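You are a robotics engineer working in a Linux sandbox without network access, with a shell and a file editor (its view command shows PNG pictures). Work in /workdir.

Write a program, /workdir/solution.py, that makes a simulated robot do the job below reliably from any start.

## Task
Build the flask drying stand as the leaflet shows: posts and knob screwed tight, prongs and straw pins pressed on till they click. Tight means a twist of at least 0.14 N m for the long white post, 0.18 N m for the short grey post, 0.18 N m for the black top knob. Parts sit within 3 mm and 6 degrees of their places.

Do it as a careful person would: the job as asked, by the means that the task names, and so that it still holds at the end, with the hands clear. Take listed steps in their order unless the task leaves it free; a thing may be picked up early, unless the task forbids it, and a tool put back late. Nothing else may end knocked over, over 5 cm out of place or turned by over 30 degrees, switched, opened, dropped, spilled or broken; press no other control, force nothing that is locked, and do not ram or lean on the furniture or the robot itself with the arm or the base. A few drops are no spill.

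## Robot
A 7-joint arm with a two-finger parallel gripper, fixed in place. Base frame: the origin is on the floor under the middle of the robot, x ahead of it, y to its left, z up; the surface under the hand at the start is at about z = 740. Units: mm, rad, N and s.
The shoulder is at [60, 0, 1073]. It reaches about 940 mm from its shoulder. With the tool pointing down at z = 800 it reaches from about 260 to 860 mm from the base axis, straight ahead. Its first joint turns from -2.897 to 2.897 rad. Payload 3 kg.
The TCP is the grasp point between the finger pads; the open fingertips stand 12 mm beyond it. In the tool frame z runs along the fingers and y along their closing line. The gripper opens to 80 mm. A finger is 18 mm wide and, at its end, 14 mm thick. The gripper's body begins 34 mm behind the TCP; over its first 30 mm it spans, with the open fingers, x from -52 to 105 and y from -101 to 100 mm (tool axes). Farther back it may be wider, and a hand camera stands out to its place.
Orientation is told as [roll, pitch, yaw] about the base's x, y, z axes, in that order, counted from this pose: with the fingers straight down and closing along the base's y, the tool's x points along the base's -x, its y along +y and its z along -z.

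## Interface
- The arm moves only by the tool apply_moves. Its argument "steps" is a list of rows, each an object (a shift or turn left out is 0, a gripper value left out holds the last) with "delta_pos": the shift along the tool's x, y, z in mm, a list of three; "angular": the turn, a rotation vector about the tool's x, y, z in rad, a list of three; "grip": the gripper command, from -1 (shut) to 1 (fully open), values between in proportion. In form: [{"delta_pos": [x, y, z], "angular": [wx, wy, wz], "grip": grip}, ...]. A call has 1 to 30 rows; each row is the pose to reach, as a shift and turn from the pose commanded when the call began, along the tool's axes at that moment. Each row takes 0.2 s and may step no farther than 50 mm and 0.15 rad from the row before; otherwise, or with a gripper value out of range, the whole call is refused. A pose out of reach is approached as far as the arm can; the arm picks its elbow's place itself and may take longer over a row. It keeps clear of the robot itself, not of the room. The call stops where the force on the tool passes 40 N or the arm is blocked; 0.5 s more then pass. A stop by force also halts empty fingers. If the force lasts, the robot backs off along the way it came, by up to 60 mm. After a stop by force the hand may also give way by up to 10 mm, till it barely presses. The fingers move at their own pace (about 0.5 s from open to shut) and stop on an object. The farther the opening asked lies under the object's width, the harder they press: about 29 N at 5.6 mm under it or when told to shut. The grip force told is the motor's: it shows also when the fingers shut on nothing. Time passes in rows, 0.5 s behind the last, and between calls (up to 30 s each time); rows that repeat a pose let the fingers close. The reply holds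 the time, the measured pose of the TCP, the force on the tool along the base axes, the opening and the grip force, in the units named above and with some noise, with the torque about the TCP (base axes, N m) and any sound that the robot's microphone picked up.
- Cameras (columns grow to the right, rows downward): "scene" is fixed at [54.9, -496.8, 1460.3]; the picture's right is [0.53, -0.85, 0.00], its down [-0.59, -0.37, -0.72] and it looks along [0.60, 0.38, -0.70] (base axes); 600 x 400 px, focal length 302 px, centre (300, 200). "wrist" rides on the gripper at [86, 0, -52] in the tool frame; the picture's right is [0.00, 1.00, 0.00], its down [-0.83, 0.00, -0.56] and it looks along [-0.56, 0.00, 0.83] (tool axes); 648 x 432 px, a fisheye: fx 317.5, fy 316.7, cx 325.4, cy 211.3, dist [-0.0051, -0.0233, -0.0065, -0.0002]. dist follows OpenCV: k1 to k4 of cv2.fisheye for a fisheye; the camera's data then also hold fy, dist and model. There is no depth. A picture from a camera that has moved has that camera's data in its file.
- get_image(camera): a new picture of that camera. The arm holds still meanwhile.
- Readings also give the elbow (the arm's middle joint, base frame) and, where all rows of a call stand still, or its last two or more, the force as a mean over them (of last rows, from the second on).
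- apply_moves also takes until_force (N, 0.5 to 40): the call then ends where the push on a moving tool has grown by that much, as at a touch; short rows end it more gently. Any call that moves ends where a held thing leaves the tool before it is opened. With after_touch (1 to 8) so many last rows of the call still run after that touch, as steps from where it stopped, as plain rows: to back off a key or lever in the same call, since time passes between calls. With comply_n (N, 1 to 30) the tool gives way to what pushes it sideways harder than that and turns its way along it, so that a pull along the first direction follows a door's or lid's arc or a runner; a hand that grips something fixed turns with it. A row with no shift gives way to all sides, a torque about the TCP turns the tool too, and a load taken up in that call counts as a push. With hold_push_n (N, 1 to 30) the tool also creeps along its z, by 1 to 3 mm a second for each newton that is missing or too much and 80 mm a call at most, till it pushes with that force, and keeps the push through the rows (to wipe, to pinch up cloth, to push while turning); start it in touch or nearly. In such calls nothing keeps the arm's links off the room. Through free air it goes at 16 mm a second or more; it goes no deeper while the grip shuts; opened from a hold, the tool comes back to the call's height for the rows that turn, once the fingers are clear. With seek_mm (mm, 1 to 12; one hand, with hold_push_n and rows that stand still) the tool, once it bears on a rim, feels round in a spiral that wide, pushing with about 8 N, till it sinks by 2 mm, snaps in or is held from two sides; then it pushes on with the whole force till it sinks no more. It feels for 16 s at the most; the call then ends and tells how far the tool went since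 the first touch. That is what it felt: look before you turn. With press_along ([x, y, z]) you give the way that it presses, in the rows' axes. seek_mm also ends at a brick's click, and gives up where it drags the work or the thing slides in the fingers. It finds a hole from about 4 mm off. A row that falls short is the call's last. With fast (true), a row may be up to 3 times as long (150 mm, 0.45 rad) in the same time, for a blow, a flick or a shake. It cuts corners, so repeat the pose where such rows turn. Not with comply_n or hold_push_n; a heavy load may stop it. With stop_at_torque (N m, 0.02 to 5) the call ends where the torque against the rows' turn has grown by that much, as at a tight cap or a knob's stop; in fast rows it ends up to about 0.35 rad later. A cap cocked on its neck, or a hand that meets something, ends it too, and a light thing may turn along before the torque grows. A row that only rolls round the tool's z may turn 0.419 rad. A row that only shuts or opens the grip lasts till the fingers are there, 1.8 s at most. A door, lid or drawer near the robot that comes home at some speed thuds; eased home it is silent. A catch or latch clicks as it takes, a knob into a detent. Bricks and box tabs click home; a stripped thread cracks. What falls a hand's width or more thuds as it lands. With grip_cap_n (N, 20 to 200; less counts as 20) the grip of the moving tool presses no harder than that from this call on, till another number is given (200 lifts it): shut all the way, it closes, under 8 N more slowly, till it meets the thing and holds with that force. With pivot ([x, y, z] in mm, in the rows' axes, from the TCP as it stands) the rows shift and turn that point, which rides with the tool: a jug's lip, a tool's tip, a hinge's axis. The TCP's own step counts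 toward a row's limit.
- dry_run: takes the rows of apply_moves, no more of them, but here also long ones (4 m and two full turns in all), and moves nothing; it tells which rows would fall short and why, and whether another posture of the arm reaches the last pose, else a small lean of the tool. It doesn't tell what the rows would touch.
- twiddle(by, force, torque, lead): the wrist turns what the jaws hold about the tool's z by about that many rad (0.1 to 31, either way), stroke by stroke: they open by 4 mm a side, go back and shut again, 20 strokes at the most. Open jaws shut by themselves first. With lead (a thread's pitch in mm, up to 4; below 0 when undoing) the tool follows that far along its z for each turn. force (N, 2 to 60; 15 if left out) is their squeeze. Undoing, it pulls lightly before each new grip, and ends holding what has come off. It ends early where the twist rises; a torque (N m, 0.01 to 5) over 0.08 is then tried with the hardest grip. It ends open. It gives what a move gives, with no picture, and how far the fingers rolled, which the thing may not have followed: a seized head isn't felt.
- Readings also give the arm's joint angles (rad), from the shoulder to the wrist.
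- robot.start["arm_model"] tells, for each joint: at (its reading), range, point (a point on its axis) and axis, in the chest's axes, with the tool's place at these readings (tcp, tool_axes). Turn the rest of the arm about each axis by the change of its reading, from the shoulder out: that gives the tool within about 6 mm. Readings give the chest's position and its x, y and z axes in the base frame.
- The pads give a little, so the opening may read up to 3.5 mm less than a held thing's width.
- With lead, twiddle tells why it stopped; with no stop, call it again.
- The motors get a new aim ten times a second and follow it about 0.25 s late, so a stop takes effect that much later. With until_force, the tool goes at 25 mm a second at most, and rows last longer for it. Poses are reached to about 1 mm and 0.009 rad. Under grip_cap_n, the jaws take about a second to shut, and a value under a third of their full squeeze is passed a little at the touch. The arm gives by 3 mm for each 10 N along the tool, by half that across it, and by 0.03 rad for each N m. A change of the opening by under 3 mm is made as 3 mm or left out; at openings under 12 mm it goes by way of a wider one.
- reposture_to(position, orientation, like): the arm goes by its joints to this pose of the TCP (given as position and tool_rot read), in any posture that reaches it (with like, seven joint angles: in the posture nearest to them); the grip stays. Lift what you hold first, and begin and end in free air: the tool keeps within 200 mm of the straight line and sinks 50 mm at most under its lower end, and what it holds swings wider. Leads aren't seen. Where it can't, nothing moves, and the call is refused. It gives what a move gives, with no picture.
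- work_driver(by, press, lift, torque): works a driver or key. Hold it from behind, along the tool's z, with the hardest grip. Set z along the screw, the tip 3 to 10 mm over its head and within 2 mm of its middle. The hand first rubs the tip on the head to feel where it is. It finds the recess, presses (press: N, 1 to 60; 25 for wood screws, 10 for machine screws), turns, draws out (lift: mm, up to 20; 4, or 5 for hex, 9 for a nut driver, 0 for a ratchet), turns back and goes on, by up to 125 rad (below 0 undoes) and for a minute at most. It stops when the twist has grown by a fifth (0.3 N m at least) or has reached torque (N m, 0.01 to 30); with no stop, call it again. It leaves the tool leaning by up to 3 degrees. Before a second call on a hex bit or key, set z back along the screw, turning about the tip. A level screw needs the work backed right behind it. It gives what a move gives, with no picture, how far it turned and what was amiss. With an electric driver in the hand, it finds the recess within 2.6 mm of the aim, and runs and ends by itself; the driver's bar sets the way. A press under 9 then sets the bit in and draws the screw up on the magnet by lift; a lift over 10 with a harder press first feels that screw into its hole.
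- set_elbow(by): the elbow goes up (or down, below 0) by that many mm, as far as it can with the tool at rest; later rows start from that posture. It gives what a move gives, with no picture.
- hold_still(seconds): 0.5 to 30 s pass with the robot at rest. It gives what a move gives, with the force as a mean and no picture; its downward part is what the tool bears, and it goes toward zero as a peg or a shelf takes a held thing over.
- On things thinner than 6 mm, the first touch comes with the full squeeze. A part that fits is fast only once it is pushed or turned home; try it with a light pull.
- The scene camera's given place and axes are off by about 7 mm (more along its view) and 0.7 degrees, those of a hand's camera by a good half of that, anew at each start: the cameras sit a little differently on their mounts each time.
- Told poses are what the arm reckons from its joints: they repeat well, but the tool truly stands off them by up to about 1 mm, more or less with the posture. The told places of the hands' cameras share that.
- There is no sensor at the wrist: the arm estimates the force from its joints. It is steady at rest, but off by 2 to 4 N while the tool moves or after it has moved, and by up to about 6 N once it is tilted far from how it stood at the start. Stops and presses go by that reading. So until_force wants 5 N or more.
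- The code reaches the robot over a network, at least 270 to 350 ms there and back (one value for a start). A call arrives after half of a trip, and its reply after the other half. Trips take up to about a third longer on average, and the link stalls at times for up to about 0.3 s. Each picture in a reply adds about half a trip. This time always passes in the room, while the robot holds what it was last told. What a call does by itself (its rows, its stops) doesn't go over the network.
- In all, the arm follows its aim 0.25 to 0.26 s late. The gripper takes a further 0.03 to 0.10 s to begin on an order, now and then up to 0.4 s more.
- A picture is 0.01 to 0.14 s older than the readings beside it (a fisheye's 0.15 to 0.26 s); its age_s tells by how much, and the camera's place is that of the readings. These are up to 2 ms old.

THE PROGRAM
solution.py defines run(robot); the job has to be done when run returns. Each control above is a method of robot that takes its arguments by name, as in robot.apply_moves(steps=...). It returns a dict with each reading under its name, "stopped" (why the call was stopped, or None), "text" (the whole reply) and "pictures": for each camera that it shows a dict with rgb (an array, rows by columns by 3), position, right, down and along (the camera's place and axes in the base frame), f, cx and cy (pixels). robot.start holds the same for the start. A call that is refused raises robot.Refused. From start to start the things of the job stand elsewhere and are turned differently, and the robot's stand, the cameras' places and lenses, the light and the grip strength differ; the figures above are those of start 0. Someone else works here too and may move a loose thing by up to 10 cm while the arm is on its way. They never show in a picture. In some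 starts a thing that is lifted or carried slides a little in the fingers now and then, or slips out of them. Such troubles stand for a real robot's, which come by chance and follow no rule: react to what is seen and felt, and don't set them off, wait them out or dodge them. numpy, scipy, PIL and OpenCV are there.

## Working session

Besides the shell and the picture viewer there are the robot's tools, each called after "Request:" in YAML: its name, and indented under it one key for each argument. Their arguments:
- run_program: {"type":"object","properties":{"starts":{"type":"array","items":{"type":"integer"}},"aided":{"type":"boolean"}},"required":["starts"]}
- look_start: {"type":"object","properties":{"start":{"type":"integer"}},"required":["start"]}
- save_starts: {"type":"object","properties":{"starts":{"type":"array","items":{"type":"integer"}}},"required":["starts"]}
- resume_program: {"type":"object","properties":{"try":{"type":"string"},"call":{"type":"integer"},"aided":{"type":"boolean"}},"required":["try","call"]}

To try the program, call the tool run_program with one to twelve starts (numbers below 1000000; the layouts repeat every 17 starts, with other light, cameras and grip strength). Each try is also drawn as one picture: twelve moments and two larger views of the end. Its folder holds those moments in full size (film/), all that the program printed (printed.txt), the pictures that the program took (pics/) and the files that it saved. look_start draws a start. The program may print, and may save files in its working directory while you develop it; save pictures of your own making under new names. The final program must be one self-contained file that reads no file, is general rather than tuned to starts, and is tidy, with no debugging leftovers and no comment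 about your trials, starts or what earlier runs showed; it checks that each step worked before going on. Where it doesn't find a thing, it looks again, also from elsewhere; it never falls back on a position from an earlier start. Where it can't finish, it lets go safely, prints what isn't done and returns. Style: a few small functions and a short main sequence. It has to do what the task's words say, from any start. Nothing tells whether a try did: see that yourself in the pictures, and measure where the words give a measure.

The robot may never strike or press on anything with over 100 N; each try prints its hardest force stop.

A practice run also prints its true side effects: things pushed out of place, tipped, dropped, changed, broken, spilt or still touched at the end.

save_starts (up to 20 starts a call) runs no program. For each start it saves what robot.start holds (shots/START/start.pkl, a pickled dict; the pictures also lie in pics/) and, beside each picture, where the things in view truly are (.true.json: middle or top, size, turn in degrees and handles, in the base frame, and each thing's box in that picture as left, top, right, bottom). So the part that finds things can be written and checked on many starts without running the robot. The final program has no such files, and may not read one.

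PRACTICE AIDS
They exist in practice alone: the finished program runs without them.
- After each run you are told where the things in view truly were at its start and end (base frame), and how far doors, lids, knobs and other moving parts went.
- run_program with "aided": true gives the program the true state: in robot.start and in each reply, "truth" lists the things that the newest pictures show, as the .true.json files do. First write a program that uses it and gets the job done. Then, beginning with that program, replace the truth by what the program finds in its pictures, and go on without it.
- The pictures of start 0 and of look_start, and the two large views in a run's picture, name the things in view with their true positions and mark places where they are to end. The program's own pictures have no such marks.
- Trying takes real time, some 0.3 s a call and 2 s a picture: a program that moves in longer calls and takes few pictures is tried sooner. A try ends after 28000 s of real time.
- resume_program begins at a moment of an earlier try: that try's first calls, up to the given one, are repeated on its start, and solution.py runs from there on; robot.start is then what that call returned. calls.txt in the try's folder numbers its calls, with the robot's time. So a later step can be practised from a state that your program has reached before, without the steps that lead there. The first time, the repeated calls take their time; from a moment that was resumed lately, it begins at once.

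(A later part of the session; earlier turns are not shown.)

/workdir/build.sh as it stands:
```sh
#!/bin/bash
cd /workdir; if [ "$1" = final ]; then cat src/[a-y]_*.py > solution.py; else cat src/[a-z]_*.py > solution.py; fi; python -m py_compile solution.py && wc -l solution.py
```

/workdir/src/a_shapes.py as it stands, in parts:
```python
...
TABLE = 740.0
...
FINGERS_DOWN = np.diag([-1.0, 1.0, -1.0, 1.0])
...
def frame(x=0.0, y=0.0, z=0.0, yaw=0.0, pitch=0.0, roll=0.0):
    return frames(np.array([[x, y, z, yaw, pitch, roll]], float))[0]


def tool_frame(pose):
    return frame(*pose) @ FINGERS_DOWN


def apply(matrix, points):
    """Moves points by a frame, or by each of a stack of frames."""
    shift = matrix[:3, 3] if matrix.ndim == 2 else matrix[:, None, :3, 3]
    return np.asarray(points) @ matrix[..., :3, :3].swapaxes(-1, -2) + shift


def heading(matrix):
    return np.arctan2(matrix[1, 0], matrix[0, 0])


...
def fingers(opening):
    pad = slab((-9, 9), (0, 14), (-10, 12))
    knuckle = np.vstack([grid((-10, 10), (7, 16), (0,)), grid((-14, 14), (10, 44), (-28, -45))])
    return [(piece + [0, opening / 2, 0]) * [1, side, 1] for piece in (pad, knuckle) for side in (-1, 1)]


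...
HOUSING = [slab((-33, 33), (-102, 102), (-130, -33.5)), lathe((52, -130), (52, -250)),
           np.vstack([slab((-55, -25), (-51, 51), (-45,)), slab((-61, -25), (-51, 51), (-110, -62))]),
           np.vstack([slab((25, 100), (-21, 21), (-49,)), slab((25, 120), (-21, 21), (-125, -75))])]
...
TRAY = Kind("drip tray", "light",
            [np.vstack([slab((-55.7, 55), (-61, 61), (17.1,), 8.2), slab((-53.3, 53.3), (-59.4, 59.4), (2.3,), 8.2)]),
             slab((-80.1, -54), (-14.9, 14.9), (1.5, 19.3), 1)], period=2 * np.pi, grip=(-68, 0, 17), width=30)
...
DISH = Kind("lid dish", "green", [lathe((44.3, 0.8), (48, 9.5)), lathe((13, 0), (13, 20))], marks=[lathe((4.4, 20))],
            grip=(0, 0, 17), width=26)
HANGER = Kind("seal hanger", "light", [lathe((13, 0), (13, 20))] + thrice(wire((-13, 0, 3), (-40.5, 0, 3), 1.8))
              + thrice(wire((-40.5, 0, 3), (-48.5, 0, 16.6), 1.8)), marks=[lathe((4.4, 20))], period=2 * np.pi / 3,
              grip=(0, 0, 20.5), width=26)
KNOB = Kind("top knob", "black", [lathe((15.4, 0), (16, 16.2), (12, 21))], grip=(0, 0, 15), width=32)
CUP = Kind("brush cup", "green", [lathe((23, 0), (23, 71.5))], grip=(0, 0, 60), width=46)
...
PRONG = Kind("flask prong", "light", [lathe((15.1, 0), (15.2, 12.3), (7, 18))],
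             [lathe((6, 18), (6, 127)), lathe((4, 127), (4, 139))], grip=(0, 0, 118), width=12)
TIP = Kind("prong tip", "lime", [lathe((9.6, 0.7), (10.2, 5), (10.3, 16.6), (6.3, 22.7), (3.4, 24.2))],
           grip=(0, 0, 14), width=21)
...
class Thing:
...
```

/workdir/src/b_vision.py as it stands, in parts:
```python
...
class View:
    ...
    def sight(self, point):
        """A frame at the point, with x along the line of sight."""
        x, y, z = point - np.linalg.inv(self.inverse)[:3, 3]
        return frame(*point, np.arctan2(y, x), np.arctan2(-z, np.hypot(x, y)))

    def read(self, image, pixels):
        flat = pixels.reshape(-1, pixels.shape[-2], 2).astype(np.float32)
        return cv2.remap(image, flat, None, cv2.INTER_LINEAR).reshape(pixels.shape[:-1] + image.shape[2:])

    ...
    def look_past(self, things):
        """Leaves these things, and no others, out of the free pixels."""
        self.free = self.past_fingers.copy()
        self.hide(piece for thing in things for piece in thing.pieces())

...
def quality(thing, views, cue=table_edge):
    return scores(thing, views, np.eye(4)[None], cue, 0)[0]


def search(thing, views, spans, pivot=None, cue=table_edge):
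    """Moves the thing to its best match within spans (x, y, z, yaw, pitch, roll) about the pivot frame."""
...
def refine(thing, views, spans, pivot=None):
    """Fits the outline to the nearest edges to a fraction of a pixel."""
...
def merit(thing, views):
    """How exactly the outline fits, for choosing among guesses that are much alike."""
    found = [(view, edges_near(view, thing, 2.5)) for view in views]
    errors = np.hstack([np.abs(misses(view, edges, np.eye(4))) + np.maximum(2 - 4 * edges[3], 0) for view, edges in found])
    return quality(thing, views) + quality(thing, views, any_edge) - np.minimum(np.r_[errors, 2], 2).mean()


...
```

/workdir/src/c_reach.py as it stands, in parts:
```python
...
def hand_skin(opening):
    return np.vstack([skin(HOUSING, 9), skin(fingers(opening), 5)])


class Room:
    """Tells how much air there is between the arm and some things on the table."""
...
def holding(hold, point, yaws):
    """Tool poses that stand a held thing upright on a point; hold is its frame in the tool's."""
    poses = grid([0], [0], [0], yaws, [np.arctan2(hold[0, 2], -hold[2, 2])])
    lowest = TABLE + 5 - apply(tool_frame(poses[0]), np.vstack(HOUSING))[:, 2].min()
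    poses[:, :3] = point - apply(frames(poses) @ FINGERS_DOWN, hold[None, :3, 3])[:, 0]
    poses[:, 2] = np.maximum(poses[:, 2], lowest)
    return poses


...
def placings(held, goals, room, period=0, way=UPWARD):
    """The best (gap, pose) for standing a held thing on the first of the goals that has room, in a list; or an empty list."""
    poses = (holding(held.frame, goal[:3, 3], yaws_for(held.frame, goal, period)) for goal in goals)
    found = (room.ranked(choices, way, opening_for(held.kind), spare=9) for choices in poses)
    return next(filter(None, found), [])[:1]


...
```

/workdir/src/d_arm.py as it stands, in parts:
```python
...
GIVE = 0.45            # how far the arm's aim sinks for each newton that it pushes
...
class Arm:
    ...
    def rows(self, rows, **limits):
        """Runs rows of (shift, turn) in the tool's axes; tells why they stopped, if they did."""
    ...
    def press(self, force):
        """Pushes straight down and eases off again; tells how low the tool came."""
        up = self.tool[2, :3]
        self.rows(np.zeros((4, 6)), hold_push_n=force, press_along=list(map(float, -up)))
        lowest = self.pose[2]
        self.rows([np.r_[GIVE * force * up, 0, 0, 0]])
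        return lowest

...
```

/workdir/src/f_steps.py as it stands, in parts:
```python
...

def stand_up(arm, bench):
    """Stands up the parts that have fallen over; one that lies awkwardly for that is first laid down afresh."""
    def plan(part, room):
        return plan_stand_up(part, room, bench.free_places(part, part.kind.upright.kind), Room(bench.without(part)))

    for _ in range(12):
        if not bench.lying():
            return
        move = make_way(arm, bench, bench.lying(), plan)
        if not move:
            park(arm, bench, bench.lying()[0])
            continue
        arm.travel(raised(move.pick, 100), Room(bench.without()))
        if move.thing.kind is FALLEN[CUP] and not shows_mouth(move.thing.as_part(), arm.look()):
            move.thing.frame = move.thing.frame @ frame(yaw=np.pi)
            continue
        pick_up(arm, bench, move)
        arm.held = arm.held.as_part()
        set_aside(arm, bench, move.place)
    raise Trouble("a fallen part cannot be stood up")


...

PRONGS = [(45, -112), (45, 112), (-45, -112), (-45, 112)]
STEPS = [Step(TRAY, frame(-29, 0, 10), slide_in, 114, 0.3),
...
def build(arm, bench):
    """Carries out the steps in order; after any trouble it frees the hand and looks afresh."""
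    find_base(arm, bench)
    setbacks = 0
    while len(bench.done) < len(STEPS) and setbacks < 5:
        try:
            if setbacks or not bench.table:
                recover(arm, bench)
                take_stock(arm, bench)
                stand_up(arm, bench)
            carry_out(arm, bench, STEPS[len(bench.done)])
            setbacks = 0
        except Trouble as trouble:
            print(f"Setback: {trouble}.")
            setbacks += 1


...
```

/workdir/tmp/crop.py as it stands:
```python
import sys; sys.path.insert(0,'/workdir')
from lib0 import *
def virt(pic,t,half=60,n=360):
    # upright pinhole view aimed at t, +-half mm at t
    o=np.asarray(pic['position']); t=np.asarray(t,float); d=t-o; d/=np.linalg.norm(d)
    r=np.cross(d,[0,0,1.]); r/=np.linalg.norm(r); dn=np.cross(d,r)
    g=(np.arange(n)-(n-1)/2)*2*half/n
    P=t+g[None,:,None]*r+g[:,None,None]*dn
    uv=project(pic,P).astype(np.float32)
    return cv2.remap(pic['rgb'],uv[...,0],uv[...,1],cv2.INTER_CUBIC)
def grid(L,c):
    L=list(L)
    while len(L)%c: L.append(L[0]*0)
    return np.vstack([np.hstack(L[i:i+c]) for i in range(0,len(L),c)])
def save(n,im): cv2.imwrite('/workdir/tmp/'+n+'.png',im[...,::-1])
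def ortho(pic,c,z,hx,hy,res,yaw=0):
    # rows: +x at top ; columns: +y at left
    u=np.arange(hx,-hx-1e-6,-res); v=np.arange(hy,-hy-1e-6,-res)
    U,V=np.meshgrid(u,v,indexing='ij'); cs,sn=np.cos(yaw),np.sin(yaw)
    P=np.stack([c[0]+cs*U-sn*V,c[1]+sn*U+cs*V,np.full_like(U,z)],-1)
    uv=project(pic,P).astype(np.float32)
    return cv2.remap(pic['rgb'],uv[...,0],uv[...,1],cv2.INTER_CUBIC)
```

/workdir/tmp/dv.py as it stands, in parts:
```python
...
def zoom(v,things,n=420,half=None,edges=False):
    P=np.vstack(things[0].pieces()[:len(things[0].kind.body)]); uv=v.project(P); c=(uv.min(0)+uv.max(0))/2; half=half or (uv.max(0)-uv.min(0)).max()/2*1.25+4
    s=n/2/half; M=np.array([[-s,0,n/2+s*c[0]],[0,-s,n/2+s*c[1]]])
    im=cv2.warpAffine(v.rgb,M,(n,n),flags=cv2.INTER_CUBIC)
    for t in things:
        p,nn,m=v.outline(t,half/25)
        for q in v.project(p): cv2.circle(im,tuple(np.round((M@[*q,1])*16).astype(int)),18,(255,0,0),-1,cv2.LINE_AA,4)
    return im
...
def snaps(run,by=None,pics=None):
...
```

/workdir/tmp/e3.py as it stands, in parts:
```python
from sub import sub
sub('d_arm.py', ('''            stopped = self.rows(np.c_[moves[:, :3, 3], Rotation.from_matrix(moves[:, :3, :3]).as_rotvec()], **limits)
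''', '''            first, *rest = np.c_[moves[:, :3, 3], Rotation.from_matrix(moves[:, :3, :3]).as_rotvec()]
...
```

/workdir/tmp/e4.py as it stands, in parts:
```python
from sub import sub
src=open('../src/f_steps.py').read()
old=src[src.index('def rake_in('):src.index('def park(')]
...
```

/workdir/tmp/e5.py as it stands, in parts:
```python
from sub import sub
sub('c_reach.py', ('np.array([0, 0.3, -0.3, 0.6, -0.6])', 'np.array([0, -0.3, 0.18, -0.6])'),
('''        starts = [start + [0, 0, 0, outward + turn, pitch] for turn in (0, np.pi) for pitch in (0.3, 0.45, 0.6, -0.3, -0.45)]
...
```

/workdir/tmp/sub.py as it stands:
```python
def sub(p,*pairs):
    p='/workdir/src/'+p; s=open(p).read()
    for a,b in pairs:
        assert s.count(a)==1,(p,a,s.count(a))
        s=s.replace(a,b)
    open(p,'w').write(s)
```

```bash
cd /workdir; W=175 tmp/before 042_start69 "slipped out" 24; W=150 tmp/lg 042_start69 "slipped out" 45 | grep -v apply; grep -n "force on the tool passed\|passed 40\|blocked" runs/042_start77/log.txt | cut -c1-400; grep -n "stopped" runs/042_start77/log.txt | grep -v "changed\|torque grew" | cut -c1-500
```

```text
[ 596 p107 t1103.0] apply 4 {'hold_push_n': 16} [769.8 190.4 920.3] [-0. 0.01 0.96] F [-5. -1. 16.] Tz 0.01 w 19.2 j [ 0.31 0.75 -0.06 1.35 0.04 1.05 -0.72] 
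[ 597 p107 t1104.0] apply 1 [769.5 190.2 920.3] [-0. 0.01 0.96] F [1. 1. 4.] Tz 0.0 w 19.2 j [ 0.31 0.74 -0.06 1.36 0.04 1.05 -0.72] 
[ 598 p107 t1105.7] apply 4 {'hold_push_n': 24} [769.9 190.4 920.2] [-0.01 0. 0.96] F [-7. -1. 24.] Tz -0.04 w 19.2 j [ 0.31 0.74 -0.06 1.36 0.04 1.04 -0.72] 
[ 599 p107 t1106.8] apply 1 [769.9 190.3 920.2] [-0. 0. 0.96] F [-0. 1. 7.] Tz -0.03 w 19.2 j [ 0.31 0.74 -0.06 1.36 0.04 1.04 -0.72] 
[ 600 p107 t1108.5] apply 1 [769.8 190.1 920.2] [-0. 0. 0.96] F [ 1. 0. -1.] Tz -0.04 w 39.2 j [ 0.3 0.74 -0.06 1.36 0.04 1.04 -0.72] 
[ 601 p107 t1110.2] apply 4 [769.7 190.4 969.8] [-0. 0. 0.96] F [ 0. 0. -2.] Tz 0.11 w 39.2 j [ 0.3 0.69 -0.06 1.32 0.04 1.13 -0.72] 
[ 602 p108 t1110.2] pic
[ 602 p108 t1110.2] > carry_out (15, 'prong tip')
[ 602 p108 t1110.2] > fetch 
[ 602 p108 t1110.2] > pick_up ('prong tip', ([ 704.94, -248.31, 740. ]), (0, 0), ([ 704.94, -248.31, 754. , -0.37, 0. ]), ([679.14, -33.13, 920. , 0.12, 0. ]), 14)
[ 603 p108 t1112.3] apply 1 [769.7 190.5 969.8] [-0. 0. 0.96] F [ 0. 0. -2.] Tz 0.11 w 39.2 j [ 0.3 0.69 -0.06 1.32 0.04 1.13 -0.72] 
[ 604 p108 t1117.2] apply 20 [ 707.2 -248.8 875.1] [ 0. -0. -0.36] F [ 1. 1. -1.] Tz -0.08 w 39.2 j [-0.08 0.7 -0.35 1.61 0.29 0.88 -0.18] 
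[ 605 p109 t1117.2] pic
[ 605 p109 t1117.2] < target [ 705.27 -247.62 740. ] 0.0
[ 606 p109 t1119.8] apply 5 [ 705.3 -247.9 799.5] [ 0. -0. -0.36] F [ 1. -0. -1.] Tz -0.01 w 39.2 j [-0.11 0.83 -0.3 1.6 0.33 0.76 -0.2 ] 
[ 607 p110 t1119.8] pic
[ 607 p110 t1119.8] < target [ 705.6 -247.39 740. ] 0.0
[ 608 p110 t1122.1] apply 4 [ 705.6 -247.2 766.9] [ 0. -0. -0.36] F [ 1. -0. -2.] Tz 0.12 w 39.2 j [-0.12 0.89 -0.28 1.58 0.34 0.72 -0.2 ] 
[ 609 p110 t1123.4] apply 2 [ 704.7 -247. 754.9] [ 0. -0. -0.36] F [-1. 0. -1.] Tz -0.01 w 39.2 j [-0.13 0.92 -0.28 1.57 0.35 0.7 -0.2 ] 
[ 610 p110 t1124.6] apply 1 [ 704.8 -246.9 755. ] [ 0. -0. -0.36] F [-1. 0. -1.] Tz 0.01 w 19.2 j [-0.13 0.92 -0.28 1.57 0.35 0.7 -0.2 ] 
[ 611 p110 t1126.1] apply 3 [ 705.6 -246.9 770.2] [ 0. -0. -0.36] F [ 1. 0. -2.] Tz -0.12 w 19.2 j [-0.12 0.89 -0.28 1.58 0.34 0.72 -0.2 ] 
[ 611 p110 t1126.1] < fetch 0.1210733469231127 [-0.86 -0.01 14.1 ]
[ 611 p110 t1126.1] > line_up 
[ 612 p110 t1128.0] apply 15 [ 705.2 -246.9 960.7] [ 0. -0. -0.35] F [ 1. 0. -2.] Tz 0.04 w 0.0 j [-0.05 0.57 -0.39 1.59 0.24 1.03 -0.15] stopped in row 6: the held thing left
[ 612 p110 t1128.0] ! line_up the prong tip slipped out of the fingers
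[ 612 p110 t1128.0] ! carry_out the prong tip slipped out of the fingers
[ 612 p110 t1128.0] ! line_up the prong tip slipped out of the fingers
[ 612 p110 t1128.0] ! carry_out the prong tip slipped out of the fingers
[ 612 p110 t1128.0] > recover 
[ 614 p110 t1130.9] > take_stock 
[ 618 p111 t1138.6] pic
[ 620 p112 t1141.9] pic
[ 622 p113 t1145.1] pic
[ 624 p114 t1147.7] pic
[ 626 p115 t1150.9] pic
[ 628 p116 t1154.3] pic
[ 628 p116 t1154.3] < base [724.25 78.24 740. ] -0.0017467024565820414 leaflet [892.35 91.55 740. ] mount [-1.37 2.16 4.7 0.01 -0. 0. ] [0. 0. 0.9]
[ 628 p116 t1154.3] < prong tip [ 804.56 -248.97 740. ] 0.0
[ 628 p116 t1154.3] < prong tip LYING [ 942.78 -171.35 740. ] -1.93
[ 628 p116 t1154.3] > stand_up 
[ 628 p116 t1154.3] ! stand_up the prong tip cannot be picked up where it was found
[ 628 p116 t1154.3] > recover 
[ 630 p116 t1163.4] > take_stock 
[ 634 p117 t1170.5] pic
[ 636 p118 t1173.8] pic
[ 638 p119 t1177.1] pic
[ 640 p120 t1179.6] pic
[ 642 p121 t1182.8] pic
[ 644 p122 t1186.0] pic
[ 644 p122 t1186.0] < base [724.18 78.38 740. ] -0.002113931272661105 leaflet [892.35 91.55 740. ] mount [-1.37 2.16 4.7 0.01 -0. 0. ] [0. 0. 0.9]
[ 644 p122 t1186.0] < prong tip [ 804.59 -248.82 740. ] 0.0
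[ 644 p122 t1186.0] < prong tip LYING [ 943.1 -171.41 740. ] -2.07
806:[ 572 p 94 t1056.1]      apply 4 {'hold_push_n': 24} [ 769.2 -233.2  923.4] [ 0.   -0.3   0.56] F [-1. -0.  2.] Tz 0.01 w 18.7 j [-0.67  0.72  0.39  1.51 -0.02  0.77 -0.94] stopped in row 4: the force on the tool passed its limit at 40 N (the readings are from after the stop); the commanded pose is now the measured one 
806:[ 572 p 94 t1056.1]      apply 4 {'hold_push_n': 24} [ 769.2 -233.2  923.4] [ 0.   -0.3   0.56] F [-1. -0.  2.] Tz 0.01 w 18.7 j [-0.67  0.72  0.39  1.51 -0.02  0.77 -0.94] stopped in row 4: the force on the tool passed its limit at 40 N (the readings are from after the stop); the commanded pose is now the measured one 
```

```bash
cd /workdir/tmp; W=175 ./before 042_start77 "passed its limit" 16; cat > t18.py <<'EOF'
exec(open('dv.py').read())
ims=[]
for s in snaps('042_start70',pics=[95,96,100,101]):
    v=s['view']; 
    if not s['held']: continue
    t=Thing(s['held'].kind,s['tool']@s['held'].frame); v.look_past([])
    print(s['pic'],s['held'].frame[:3,3],quality(t,[v],any_edge)); ims.append(zoom(v,[t],400,half=60))
for s in snaps('042_start70',pics=[100]):
    v=s['view']; kind=TIP; taken=s['tool']@s['held'].frame; about=s['tool']@np.linalg.inv(FINGERS_DOWN); about=frame(*about[:3,3],heading(about))
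    steady, slid = Thing(kind, taken), Thing(kind, frame(z=-8) @ taken)
    refine(steady, [v], (0, 1.5, 1.5, 0, 0, 0), v.sight(steady.at))
    search(slid, [v], (2, 1, 9, 0, 0, 0), about, any_edge)
    refine(slid, [v], (1.5, 1, 3, 0.03 * bool(kind.period), 0.02, 0), about)
    for t in (steady,slid): print((np.linalg.inv(s['tool'])@t.frame)[:3],quality(t,[v],any_edge),merit(t,[v])); ims.append(zoom(v,[t],400,half=60))
save('a',tile(ims,3))
EOF
python t18.py
```

```text
[ 563 p 92 t1042.2] apply 14 [ 770.6 -231.5 964.1] [ 0. -0.31 0.56] F [ 0. -0. 1.] Tz 0.15 w 19.0 j [-0.68 0.67 0.41 1.5 -0.01 0.83 -0.93] 
[ 564 p 93 t1042.2] pic
[ 564 p 93 t1042.2] > see_held 
[ 564 p 93 t1042.2] < see_held True [ 1.91 -0.37 17.47]
[ 565 p 93 t1044.4] apply 3 [ 768.3 -233.9 940.3] [ 0. -0.29 0.56] F [1. 0. 1.] Tz 0.02 w 19.0 j [-0.67 0.7 0.39 1.51 -0.02 0.8 -0.93] 
[ 566 p 94 t1044.4] pic
[ 566 p 94 t1044.4] > see_held 
[ 566 p 94 t1044.4] < see_held True [ 1.9 -0.41 17.45]
[ 567 p 94 t1046.5] apply 2 [ 768.3 -233.9 940.3] [ 0. -0.29 0.56] F [1. 0. 1.] Tz 0.02 w 18.7 j [-0.67 0.7 0.39 1.51 -0.02 0.8 -0.93] 
[ 567 p 94 t1046.5] < line_up [ 768.63 -234.01 923.29 0.56 -0.28] [ 1.9 -0.41 17.45]
[ 567 p 94 t1046.5] < base [ 726.31 -120.79 740. ] 0.0012
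[ 567 p 94 t1046.5] > engage 
[ 568 p 94 t1049.6] apply 11 {'until_force': 10} [ 769. -233.8 933.1] [-0. -0.29 0.56] F [0. 0. 2.] Tz -0.04 w 18.7 j [-0.67 0.71 0.39 1.51 -0.02 0.78 -0.93] TOUCH11 
[ 569 p 94 t1051.7] apply 6 {'until_force': 10} [ 768.8 -233.6 932.9] [-0.01 -0.3 0.56] F [ 1. -0. 2.] Tz 0.07 w 18.7 j [-0.67 0.7 0.39 1.52 -0.02 0.77 -0.93] TOUCH5 
[ 570 p 94 t1053.4] apply 4 {'hold_push_n': 16} [ 769.4 -233.7 932.5] [-0. -0.3 0.56] F [-1. 3. 15.] Tz -0.03 w 18.7 j [-0.67 0.71 0.39 1.51 -0.02 0.78 -0.94] 
[ 571 p 94 t1054.5] apply 1 [ 769.4 -233.4 932.3] [-0. -0.3 0.56] F [1. 2. 5.] Tz -0.06 w 18.7 j [-0.67 0.71 0.39 1.51 -0.02 0.78 -0.93] 
[ 572 p 94 t1056.1] apply 4 {'hold_push_n': 24} [ 769.2 -233.2 923.4] [ 0. -0.3 0.56] F [-1. -0. 2.] Tz 0.01 w 18.7 j [-0.67 0.72 0.39 1.51 -0.02 0.77 -0.94] stopped in row 4:
[ 573 p 94 t1057.2] apply 1 [ 769.6 -233.3 934.6] [ 0. -0.3 0.56] F [-0. -1. 0.] Tz -0.12 w 18.7 j [-0.67 0.71 0.39 1.51 -0.01 0.78 -0.94] 
95 [-0.11  0.03 14.05] 0.8938676157977321
96 [ 0.01 -0.68 14.23] 0.9215549062151014
100 [-2.9   0.06 15.07] 0.5460017256254495
101 [-3.98  0.3  12.74] 0.9215348800295866
[[ 0.95 -0.25  0.16 -3.37]
 [-0.25 -0.97 -0.   -0.71]
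 [ 0.16 -0.04 -0.99 14.51]] 0.7729076651943164 -0.3915044916299162
[[ 0.94 -0.24  0.25 -3.98]
 [-0.25 -0.97 -0.    0.3 ]
 [ 0.24 -0.06 -0.97 12.74]] 0.9211986277084395 1.2405348637737377
```

View /workdir/tmp/a.png

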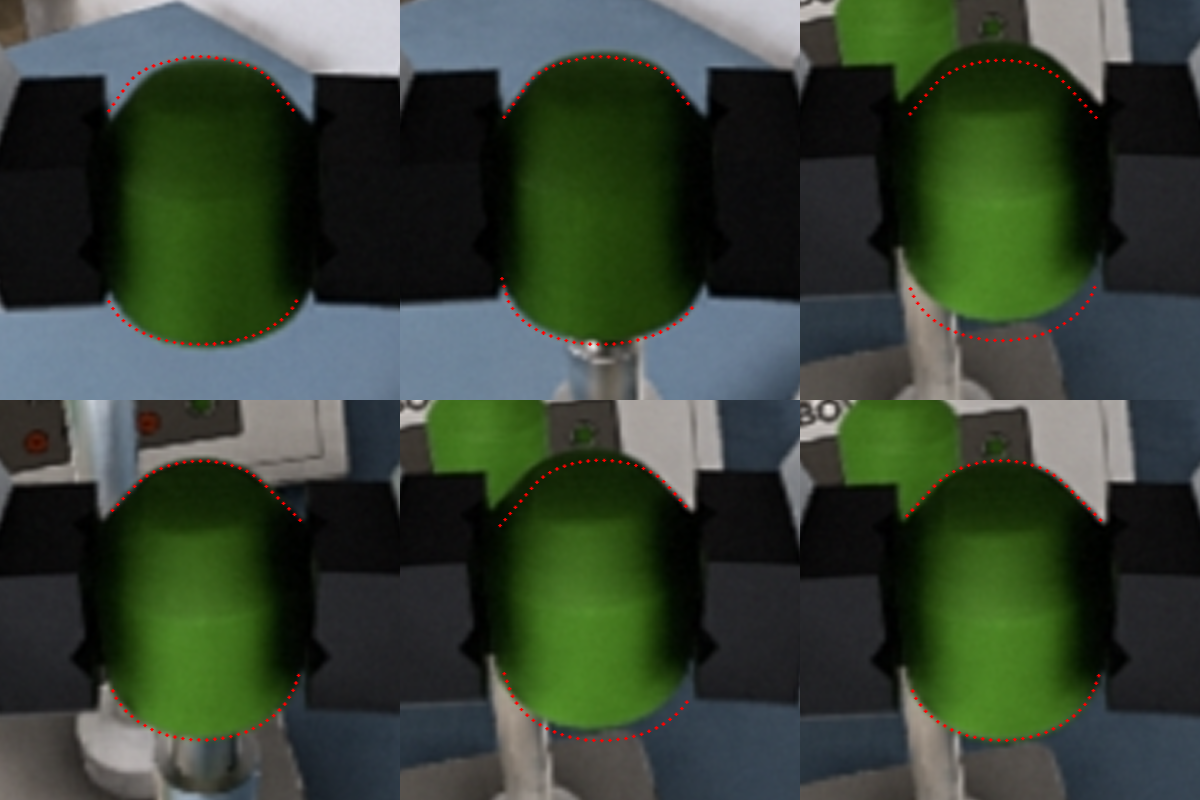

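```bash
cd /workdir/tmp; W=150 ./lg 042_start77 "passed its limit" 8; cat > t19.py <<'EOF'
exec(open('dv.py').read())
s=[s for s in snaps('042_start70',pics=[101])][0]
h=s['held']; P=holding(h.frame,np.array([500,-200,740.]),[0.]); print(P, apply(tool_frame(P[0]),hand_skin(39))[:,2].min())
EOF
python t19.py
```

```text
[ 572 p 94 t1056.1] apply 4 {'hold_push_n': 24} [ 769.2 -233.2 923.4] [ 0. -0.3 0.56] F [-1. -0. 2.] Tz 0.01 w 18.7 j [-0.67 0.72 0.39 1.51 -0.02 0.77
[ 573 p 94 t1057.2] apply 1 [ 769.6 -233.3 934.6] [ 0. -0.3 0.56] F [-0. -1. 0.] Tz -0.12 w 18.7 j [-0.67 0.71 0.39 1.51 -0.01 0.78 -0.94] 
[ 574 p 94 t1058.6] apply 1 [ 769.6 -233.2 934.5] [ 0. -0.3 0.56] F [-0. -1. 0.] Tz -0.12 w 38.8 j [-0.67 0.71 0.39 1.51 -0.01 0.78 -0.94] 
[ 575 p 94 t1060.4] apply 4 [ 769.2 -232.7 989.8] [ 0.01 -0.3 0.56] F [ 0. -1. -0.] Tz 0.0 w 38.8 j [-0.68 0.64 0.41 1.47 0.01 0.89 -0.93] 
[ 576 p 95 t1060.4] pic
[ 576 p 95 t1060.4] > carry_out (14, 'prong tip')
[ 576 p 95 t1060.4] > fetch 
[ 576 p 95 t1060.4] > pick_up ('prong tip', ([624.01, 124.6 , 740. ]), (0, 0), ([624.01, 124.6 , 754. , -0.48, 0. ]), ([771.18, -8.74, 920. , -0.71, 0
[ 577 p 95 t1062.5] apply 1 [ 769.2 -232.3 989.4] [ 0.01 -0.3 0.56] F [ 0. -0. 0.] Tz -0.05 w 38.8 j [-0.68 0.64 0.41 1.47 0.01 0.89 -0.93] 
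[[ 499.28 -200.3   753.33    0.      0.25]] 739.4788354667195
```

```bash
cd /workdir/tmp; cat > e6.py <<'EOF'
from sub import sub
sub('c_reach.py', ('''    lowest = TABLE + 5 - apply(tool_frame(poses[0]), np.vstack(HOUSING))[:, 2].min()
''', '''    housing, pads = (apply(tool_frame(poses[0]), np.vstack(pieces))[:, 2].min() for pieces in (HOUSING, fingers(0)))
    lowest = TABLE + max(5 - housing, 2 - pads)
'''))
sub('d_arm.py', ('''        self.rows(np.zeros((4, 6)), hold_push_n=force, press_along=list(map(float, -up)))
        lowest = self.pose[2]
        self.rows([np.r_[GIVE * force * up, 0, 0, 0]])
''', '''        stopped = self.rows(np.zeros((4, 6)), hold_push_n=force, press_along=list(map(float, -up)))
        lowest = self.pose[2]
        if not stopped:
            self.rows([np.r_[GIVE * force * up, 0, 0, 0]])
'''))
EOF
python e6.py; cd ..; grep -h "hold_push" runs/0[234]*/log.txt | grep -o "stopped.*" | sed -E 's/[0-9.]+/N/g' | sort | uniq -c; for f in runs/02[59]*/log.txt runs/03[12]*/log.txt runs/042*/log.txt; do awk -v f=$f '/slipped out/ && !s {s=1; print f, $0; n=0} s==1 && /LYING/ {print "      ", $0} s==1 && /> stand_up/ {s=0}' $f; done | sed -E 's/ +/ /g' | cut -c1-150
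```

```text
      1 stopped in row N: the force on the tool passed its limit at N N (the readings are from after the stop); the commanded pose is now the measured one 
runs/025_start20/log.txt [ 351 p 60 t 700.2] ! line_up the brush cup slipped out of the fingers
 [ 367 p 66 t 725.5] < brush cup LYING [884.03 286.29 740. ] 2.86
runs/025_start27/log.txt [ 478 p 88 t 916.7] ! line_up the flask prong slipped out of the fingers
runs/029_start36/log.txt [ 528 p 94 t 971.5] ! line_up the flask prong slipped out of the fingers
runs/029_start38/log.txt [ 78 p 24 t 163.7] ! line_up the drip tray slipped out of the fingers
runs/029_start38/log.txt [ 104 p 32 t 233.7] ! line_up the drip tray slipped out of the fingers
runs/029_start38/log.txt [ 370 p 77 t 749.5] ! line_up the seal hanger slipped out of the fingers
runs/031_start53/log.txt [ 181 p 36 t 346.4] ! set_aside the short grey post slipped out of the fingers
runs/032_start59/log.txt [ 173 p 36 t 331.7] ! line_up the short grey post slipped out of the fingers
runs/032_start64/log.txt [ 60 p 24 t 159.6] ! set_aside the lid dish slipped out of the fingers
runs/032_start64/log.txt [ 674 p129 t1374.7] ! line_up the flask prong slipped out of the fingers
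 [ 691 p135 t1403.9] < flask prong LYING [782.97 397.59 740. ] -0.92
runs/032_start65/log.txt [ 78 p 24 t 163.8] ! line_up the drip tray slipped out of the fingers
runs/032_start65/log.txt [ 453 p 77 t 842.8] ! line_up the flask prong slipped out of the fingers
runs/032_start65/log.txt [ 529 p 95 t 992.8] ! line_up the flask prong slipped out of the fingers
runs/042_start69/log.txt [ 612 p110 t1128.0] ! line_up the prong tip slipped out of the fingers
 [ 628 p116 t1154.3] < prong tip LYING [ 942.78 -171.35 740. ] -1.93
```

```bash
cd /workdir/tmp; cat > e7.py <<'EOF'
from sub import sub
sub('f_steps.py', ('''    """Carries out the steps in order; after any trouble it frees the hand and looks afresh."""''',
 '''    """Carries out the steps in order. After any trouble it frees the hand, looks afresh and stands up what has fallen;
    as a last resort it goes on with the parts that still stand.
    """'''),
('setbacks < 5:', 'setbacks <= PATIENCE:'),
('''                stand_up(arm, bench)
''', '''                if setbacks < PATIENCE:
                    stand_up(arm, bench)
'''),
('''PRONGS = [(45''', '''PATIENCE = 5           # setbacks in a row
PRONGS = [(45'''))
EOF
python e7.py; cat > t20.py <<'EOF'
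import sys,re,glob,numpy as np,collections
stat=collections.defaultdict(list)
for f in sorted(sum([glob.glob(f'/workdir/runs/{r}*/log.txt') for r in sys.argv[1].split(',')],[])):
    L=open(f).read(); 
    for blk in L.split('> carry_out ')[1:]:
        name=blk.split("'")[1]
        if '< line_up' not in blk: continue
        seat=[float(x) for x in re.findall(r'-?\d+\.?\d*',blk.split('< line_up')[1].split(']')[0])]
        eng=blk.split('< line_up')[1]
        lines=eng.split('\n')
        # tries = groups of until_force calls
        kinds=''.join('u' if 'until_force' in l else 'p' if 'hold_push' in l else 'r' if 'stop_at_torque' in l else '.' if 'apply' in l else '' for l in lines)
        tries=len(re.findall(r'u+',kinds))
        stat[name].append((tries,kinds.count('p'),kinds.count('r'),f.split('/')[-2],round(seat[4],2)))
for n,v in stat.items():
    print(n,len(v),'tries',dict(collections.Counter(x[0] for x in v)),'presses',dict(collections.Counter(x[1] for x in v)),'rolls',dict(collections.Counter(x[2] for x in v)))
    print('    ',[(x[3][-2:],x[0],x[4]) for x in v if x[0]>2])
EOF
python t20.py 031,032,042
```

```text
drip tray 38 tries {1: 36, 2: 1, 6: 1} presses {0: 38} rolls {0: 38}
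     [('64', 6, 0.0)]
long white post 36 tries {1: 36} presses {1: 36} rolls {9: 17, 8: 6, 10: 8, 11: 5}
     []
lid dish 36 tries {1: 35, 2: 1} presses {0: 36} rolls {0: 36}
     []
short grey post 36 tries {1: 36} presses {1: 36} rolls {10: 2, 6: 6, 11: 2, 9: 10, 12: 1, 7: 4, 8: 11}
     []
seal hanger 35 tries {1: 34, 2: 1} presses {0: 35} rolls {0: 35}
     []
top knob 35 tries {3: 1, 1: 30, 2: 4} presses {3: 1, 1: 30, 2: 4} rolls {16: 2, 12: 3, 14: 10, 13: 14, 15: 6}
     [('40', 3, -0.0)]
brush cup 35 tries {1: 35} presses {0: 35} rolls {0: 35}
     []
straw pin 70 tries {1: 66, 2: 3, 3: 1} presses {2: 50, 3: 20} rolls {0: 70}
     [('60', 3, 0.0)]
flask prong 137 tries {1: 136, 11: 1} presses {3: 120, 2: 17} rolls {0: 137}
     [('60', 11, 0.01)]
prong tip 129 tries {2: 27, 1: 94, 3: 5, 5: 3} presses {3: 27, 2: 94, 4: 5, 6: 3} rolls {0: 129}
     [('42', 3, 0.0), ('49', 3, -0.0), ('54', 3, -0.01), ('57', 5, -0.0), ('57', 5, 0.0), ('58', 3, 0.0), ('66', 5, 0.0), ('74', 3, -0.0)]
```

```bash
cd /workdir; python - <<'EOF'
import re
L=open('runs/032_start60/log.txt').read()
for blk in L.split('> carry_out ')[1:]:
    if 'flask prong' in blk.split('\n')[0] and blk.count('until_force')>12:
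        for l in blk.split('\n'):
            l=re.sub(r' +',' ',l); l=re.sub(r'j \[.*?\]','',l); l=re.sub(r'stopped in row.*?(heard.*)?$',r'TOUCH \1',l)
            if 'until' in l or '<' in l or 'hold' in l or '>' in l: print(l[:150])
EOF
grep -- "< base" runs/032_start60/log.txt | cut -c1-140 | sed -E 's/ +/ /g'
```

```text
[ 526 p 85 t 941.9] > fetch 
[ 526 p 85 t 941.9] > pick_up ('flask prong', array([429.62, 155.95, 740. ]), (0, 0), array([429.62, 155.95, 858. , 0.4 , 0. ]), array([680. , -6.73, 
[ 529 p 86 t 947.9] < target [431.02 155.11 740. ] 0.0
[ 531 p 87 t 950.3] < target [431.26 154.67 740. ] 0.0
[ 536 p 87 t 958.0] < fetch -0.35991541797483795 [ -0.25 0.35 118.7 ]
[ 536 p 87 t 958.0] > line_up 
[ 538 p 88 t 961.7] > see_held 
[ 538 p 88 t 961.7] < see_held True [ 0.06 0.06 118.85]
[ 540 p 89 t 963.9] > see_held 
[ 540 p 89 t 963.9] < see_held True [ -0.07 -0.14 118.78]
[ 541 p 89 t 965.9] < line_up [679.82 -6.57 896.78 -0.36 0.01] [ -0.07 -0.14 118.78]
[ 541 p 89 t 965.9] < base [ 724.69 -118.35 740. ] 0.0036
[ 541 p 89 t 965.9] > engage 
[ 542 p 89 t 968.1] apply 12 {'until_force': 10} [679.8 -7.9 912.2] [-0.01 0.01 -0.36] F [0. 0. 2.] Tz 0.13 w 11.2  TOUCH 
[ 543 p 89 t 970.2] apply 10 {'until_force': 10} [680.1 -8.4 912.3] [-0. 0.02 -0.37] F [0. 0. 0.] Tz 0.08 w 11.2  TOUCH 
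[ 546 p 89 t 975.3] apply 12 {'until_force': 10} [678.6 -4.7 912.4] [-0. 0.02 -0.38] F [-0. -0. -0.] Tz 0.21 w 11.2  TOUCH 
[ 547 p 89 t 977.2] apply 10 {'until_force': 10} [677.5 -5.1 912.4] [-0.01 0.02 -0.37] F [-1. -1. 1.] Tz 0.13 w 11.2  TOUCH 
[ 550 p 89 t 982.1] apply 12 {'until_force': 10} [680.2 -6.6 912.3] [ 0. 0.01 -0.36] F [ 0. -0. 1.] Tz 0.13 w 11.2  TOUCH 
[ 551 p 89 t 984.0] apply 10 {'until_force': 10} [680.3 -6.4 912.3] [ 0. 0.01 -0.36] F [1. 0. 1.] Tz 0.19 w 11.2  TOUCH 
[ 554 p 89 t 988.8] apply 12 {'until_force': 10} [681.4 -5.7 912.3] [ 0. 0.01 -0.36] F [ 0. -0. 0.] Tz 0.18 w 11.2  TOUCH 
[ 555 p 89 t 990.8] apply 10 {'until_force': 10} [681.7 -5.6 912.3] [ 0. 0.01 -0.36] F [ 2. -1. -1.] Tz 0.25 w 11.2  TOUCH 
[ 559 p 89 t 996.7] apply 11 {'until_force': 10} [678.9 -6.4 912.6] [ 0. 0.01 -0.36] F [-0. -1. 2.] Tz 0.19 w 11.2  TOUCH 
[ 560 p 89 t 998.8] apply 10 {'until_force': 10} [679. -5.7 912.6] [-0. 0. -0.36] F [ 0. -0. -0.] Tz 0.1 w 11.2  TOUCH 
[ 563 p 89 t1003.5] apply 11 {'until_force': 10} [681.9 -7.4 912.3] [-0. 0. -0.36] F [1. 0. 0.] Tz 0.05 w 11.2  TOUCH 
[ 564 p 89 t1005.4] apply 10 {'until_force': 10} [681.7 -7.9 912.3] [ 0.01 0. -0.35] F [ 1. -1. 1.] Tz 0.14 w 11.2  TOUCH 
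[ 567 p 89 t1010.2] apply 12 {'until_force': 10} [680.8 -3. 912.3] [ 0.01 0. -0.35] F [ 1. -0. 1.] Tz 0.08 w 11.2  TOUCH 
[ 568 p 89 t1012.3] apply 10 {'until_force': 10} [681.3 -3.5 912.3] [ 0. -0.01 -0.34] F [ 1. -1. 0.] Tz 0.1 w 11.2  TOUCH 
[ 571 p 89 t1017.3] apply 12 {'until_force': 10} [677.9 -9.7 912.4] [-0. 0.01 -0.36] F [ 0. -1. -1.] Tz 0.04 w 11.2  TOUCH 
[ 572 p 89 t1019.2] apply 10 {'until_force': 10} [677.9 -10.8 912.4] [ 0. 0.02 -0.36] F [1. 0. 0.] Tz 0.2 w 11.2  TOUCH 
[ 575 p 89 t1024.1] apply 12 {'until_force': 10} [682.1 -5.3 912.5] [-0. 0.03 -0.36] F [ 0. -1. 0.] Tz 0.15 w 11.2  TOUCH 
[ 576 p 89 t1026.1] apply 10 {'until_force': 10} [681.9 -5.2 912.4] [ 0. 0.02 -0.36] F [ 1. -0. -0.] Tz 0.21 w 11.2  TOUCH 
[ 579 p 89 t1031.9] apply 12 {'until_force': 10} [677.2 -4.2 898.2] [-0. 0.01 -0.36] F [ 0. -0. 2.] Tz 0.17 w 11.2  
[ 580 p 89 t1033.5] apply 4 {'hold_push_n': 16} [678.7 -5. 898.2] [-0. 0.01 -0.36] F [ 0. -1. 15.] Tz 0.13 w 11.2  
[ 582 p 89 t1036.3] apply 4 {'hold_push_n': 22} [679.7 -4.8 898. ] [-0. 0. -0.36] F [ 1. -0. 21.] Tz 0.12 w 11.2  
[ 584 p 89 t1039.0] apply 4 {'hold_push_n': 28} [679.7 -5.1 894.7] [-0. -0. -0.36] F [ 1. -2. 21.] Tz 0.2 w 11.1  
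[ 585 p 89 t1040.0] > recover 
[ 586 p 89 t1042.1] > set_aside 
[ 588 p 90 t1045.7] > see_held 
[ 588 p 90 t1045.7] < see_held False [ 15.54 -0.1 116.22]
[ 590 p 90 t1051.1] apply 11 {'until_force': 10} [773. 127.6 857.2] [ 0.01 -0.08 0.52] F [ 0. 0. -0.] Tz 0.11 w 11.2  
[ 38 p 16 t 69.6] < base [ 724.57 -118.03 740. ] 0.002195221041527644 leaflet [ 900.42 -123.77 740. ] mount [ 2.26 1.47 0.12 -0.01 
[ 84 p 26 t 183.3] < base [ 724.57 -118.03 740. ] 0.0022
[ 106 p 31 t 220.8] < base [ 725.08 -119.11 740. ] -0.0029
[ 193 p 39 t 371.8] < base [ 724.95 -118.8 740. ] 0.0005
[ 213 p 44 t 404.6] < base [ 724.74 -118.5 740. ] 0.0007
[ 282 p 49 t 521.5] < base [ 724.99 -118.46 740. ] 0.0017
[ 304 p 54 t 562.0] < base [ 725.2 -117.68 740. ] 0.0013
[ 396 p 59 t 735.2] < base [ 724.72 -119.45 740. ] 0.0029
[ 414 p 64 t 764.3] < base [ 725.53 -118.14 740. ] 0.0038
[ 437 p 69 t 801.4] < base [ 724.74 -118.42 740. ] 0.003
[ 468 p 74 t 850.4] < base [ 725.02 -118.04 740. ] 0.004
[ 492 p 79 t 889.2] < base [ 725.89 -117.79 740. ] 0.0067
[ 516 p 84 t 927.2] < base [ 725.45 -118.55 740. ] 0.004
[ 541 p 89 t 965.9] < base [ 724.69 -118.35 740. ] 0.0036
```

```bash
cd /workdir/tmp; cat > t19.py <<'EOF'
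exec(open('dv.py').read())
s=[s for s in snaps('042_start70',pics=[101])][0]
h=s['held']; room=Room(s['fixed']+s['loose'])
print(placings(h,[frame(500,-200,740)],room))
for pitch in (-0.9,-0.6,-0.3,0.3,0.6,0.9,1.1,1.3):
    for kind,z in ((TIP,10),(TIP,20),(KNOB,15),(PRONG,110),(DISH,17),(TRAY,17),(HANGER,20),(CUP,60)):
        f=np.linalg.inv(tool_frame([0,0,z,0,pitch]))@frame(*(-np.array(kind.grip)*[1,1,0]))
        if not placings(Thing(kind,f),[frame(x,-300,740,2) for x in (400,500,600,700)],room): print('none',pitch,kind.name,z)
EOF
python t19.py
```

```text
[(np.float64(25.0), array([ 499.22, -199.98,  755.85,   -0.43,    0.25]))]
```

```bash
cd /workdir; grep -ho "heard.*" runs/0[34]*/log.txt | sort | uniq -c; W=140 tmp/lg 042_start76 "top knob')" 100 | grep -E "torque|apply 2 " | tail -12; ./build.sh
```

```text
    206 heard: snap
      4 heard: thud
[ 300 p 48 t 569.8] apply 2 [765. 80.2 965.3] [-0. 0. -3.05] F [-1. -0. -1.] Tz 0.04 w 50.1 j [-0.3 0.67 0.55 1.47 -0.37 1.1 -2.92] 
[ 302 p 48 t 572.8] apply 12 {'stop_at_torque': 0.25} [764.9 79.8 965.3] [-0. -0. 2.9] F [-1. -0. -0.] Tz 0.08 w 31.2 j [-0.26 0.66 0.49 1.4
[ 304 p 48 t 575.4] apply 2 [765. 80.2 965.3] [-0. 0. -2.79] F [-0. -2. -0.] Tz 0.06 w 50.1 j [-0.34 0.68 0.59 1.47 -0.4 1.1 -3.16] 
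[ 305 p 48 t 576.6] apply 2 [765.1 80.2 965.5] [-0. 0. -2.8] F [-0. -2. -0.] Tz 0.07 w 50.1 j [-0.34 0.68 0.59 1.47 -0.4 1.1 -3.16] 
[ 307 p 48 t 579.6] apply 5 {'stop_at_torque': 0.25} [765.3 79.7 965.4] [ 0. 0. -2.96] F [-3. -1. -0.] Tz 0.19 w 31.2 j [-0.31 0.67 0.56 1.4
[ 310 p 48 t 583.1] apply 2 [765.2 80. 965.6] [ 0. 0.01 -2.77] F [-1. -1. -1.] Tz 0.1 w 50.1 j [-0.34 0.68 0.59 1.47 -0.4 1.1 -3.19] 
[ 312 p 48 t 586.2] apply 5 {'stop_at_torque': 0.25} [765.2 79.7 965.6] [ 0. -0. 3.14] F [ 0. -1. -1.] Tz -0.02 w 31.2 j [-0.29 0.67 0.53 1.
[ 315 p 48 t 589.8] apply 2 [765.1 80. 964.4] [ 0. -0. -2.77] F [-1. -1. 2.] Tz 0.1 w 50.1 j [-0.33 0.69 0.58 1.46 -0.4 1.11 -3.19] 
[ 317 p 48 t 592.6] apply 5 {'stop_at_torque': 0.25} [765. 80.3 964.6] [ 0. -0. -2.84] F [-0. -3. 0.] Tz 0.09 w 30.9 j [-0.32 0.68 0.57 1.46
[ 320 p 48 t 596.1] apply 2 [765. 80.2 964.7] [ 0. -0. -2.76] F [-2. -2. 0.] Tz 0.12 w 50.1 j [-0.33 0.69 0.59 1.46 -0.4 1.11 -3.2 ] 
[ 322 p 48 t 598.7] apply 5 {'stop_at_torque': 0.25} [764.9 80. 964.5] [0. 0. 3.03] F [ 2. -1. -1.] Tz 0.03 w 31.5 j [-0.28 0.66 0.51 1.48 -
[ 323 p 48 t 599.9] apply 2 [764.8 80.2 964.5] [0. 0. 2.34] F [-1. -2. -1.] Tz 0.19 w 31.2 j [-0.19 0.63 0.39 1.48 -0.26 1.08 -2.08] 
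1379 solution.py
```

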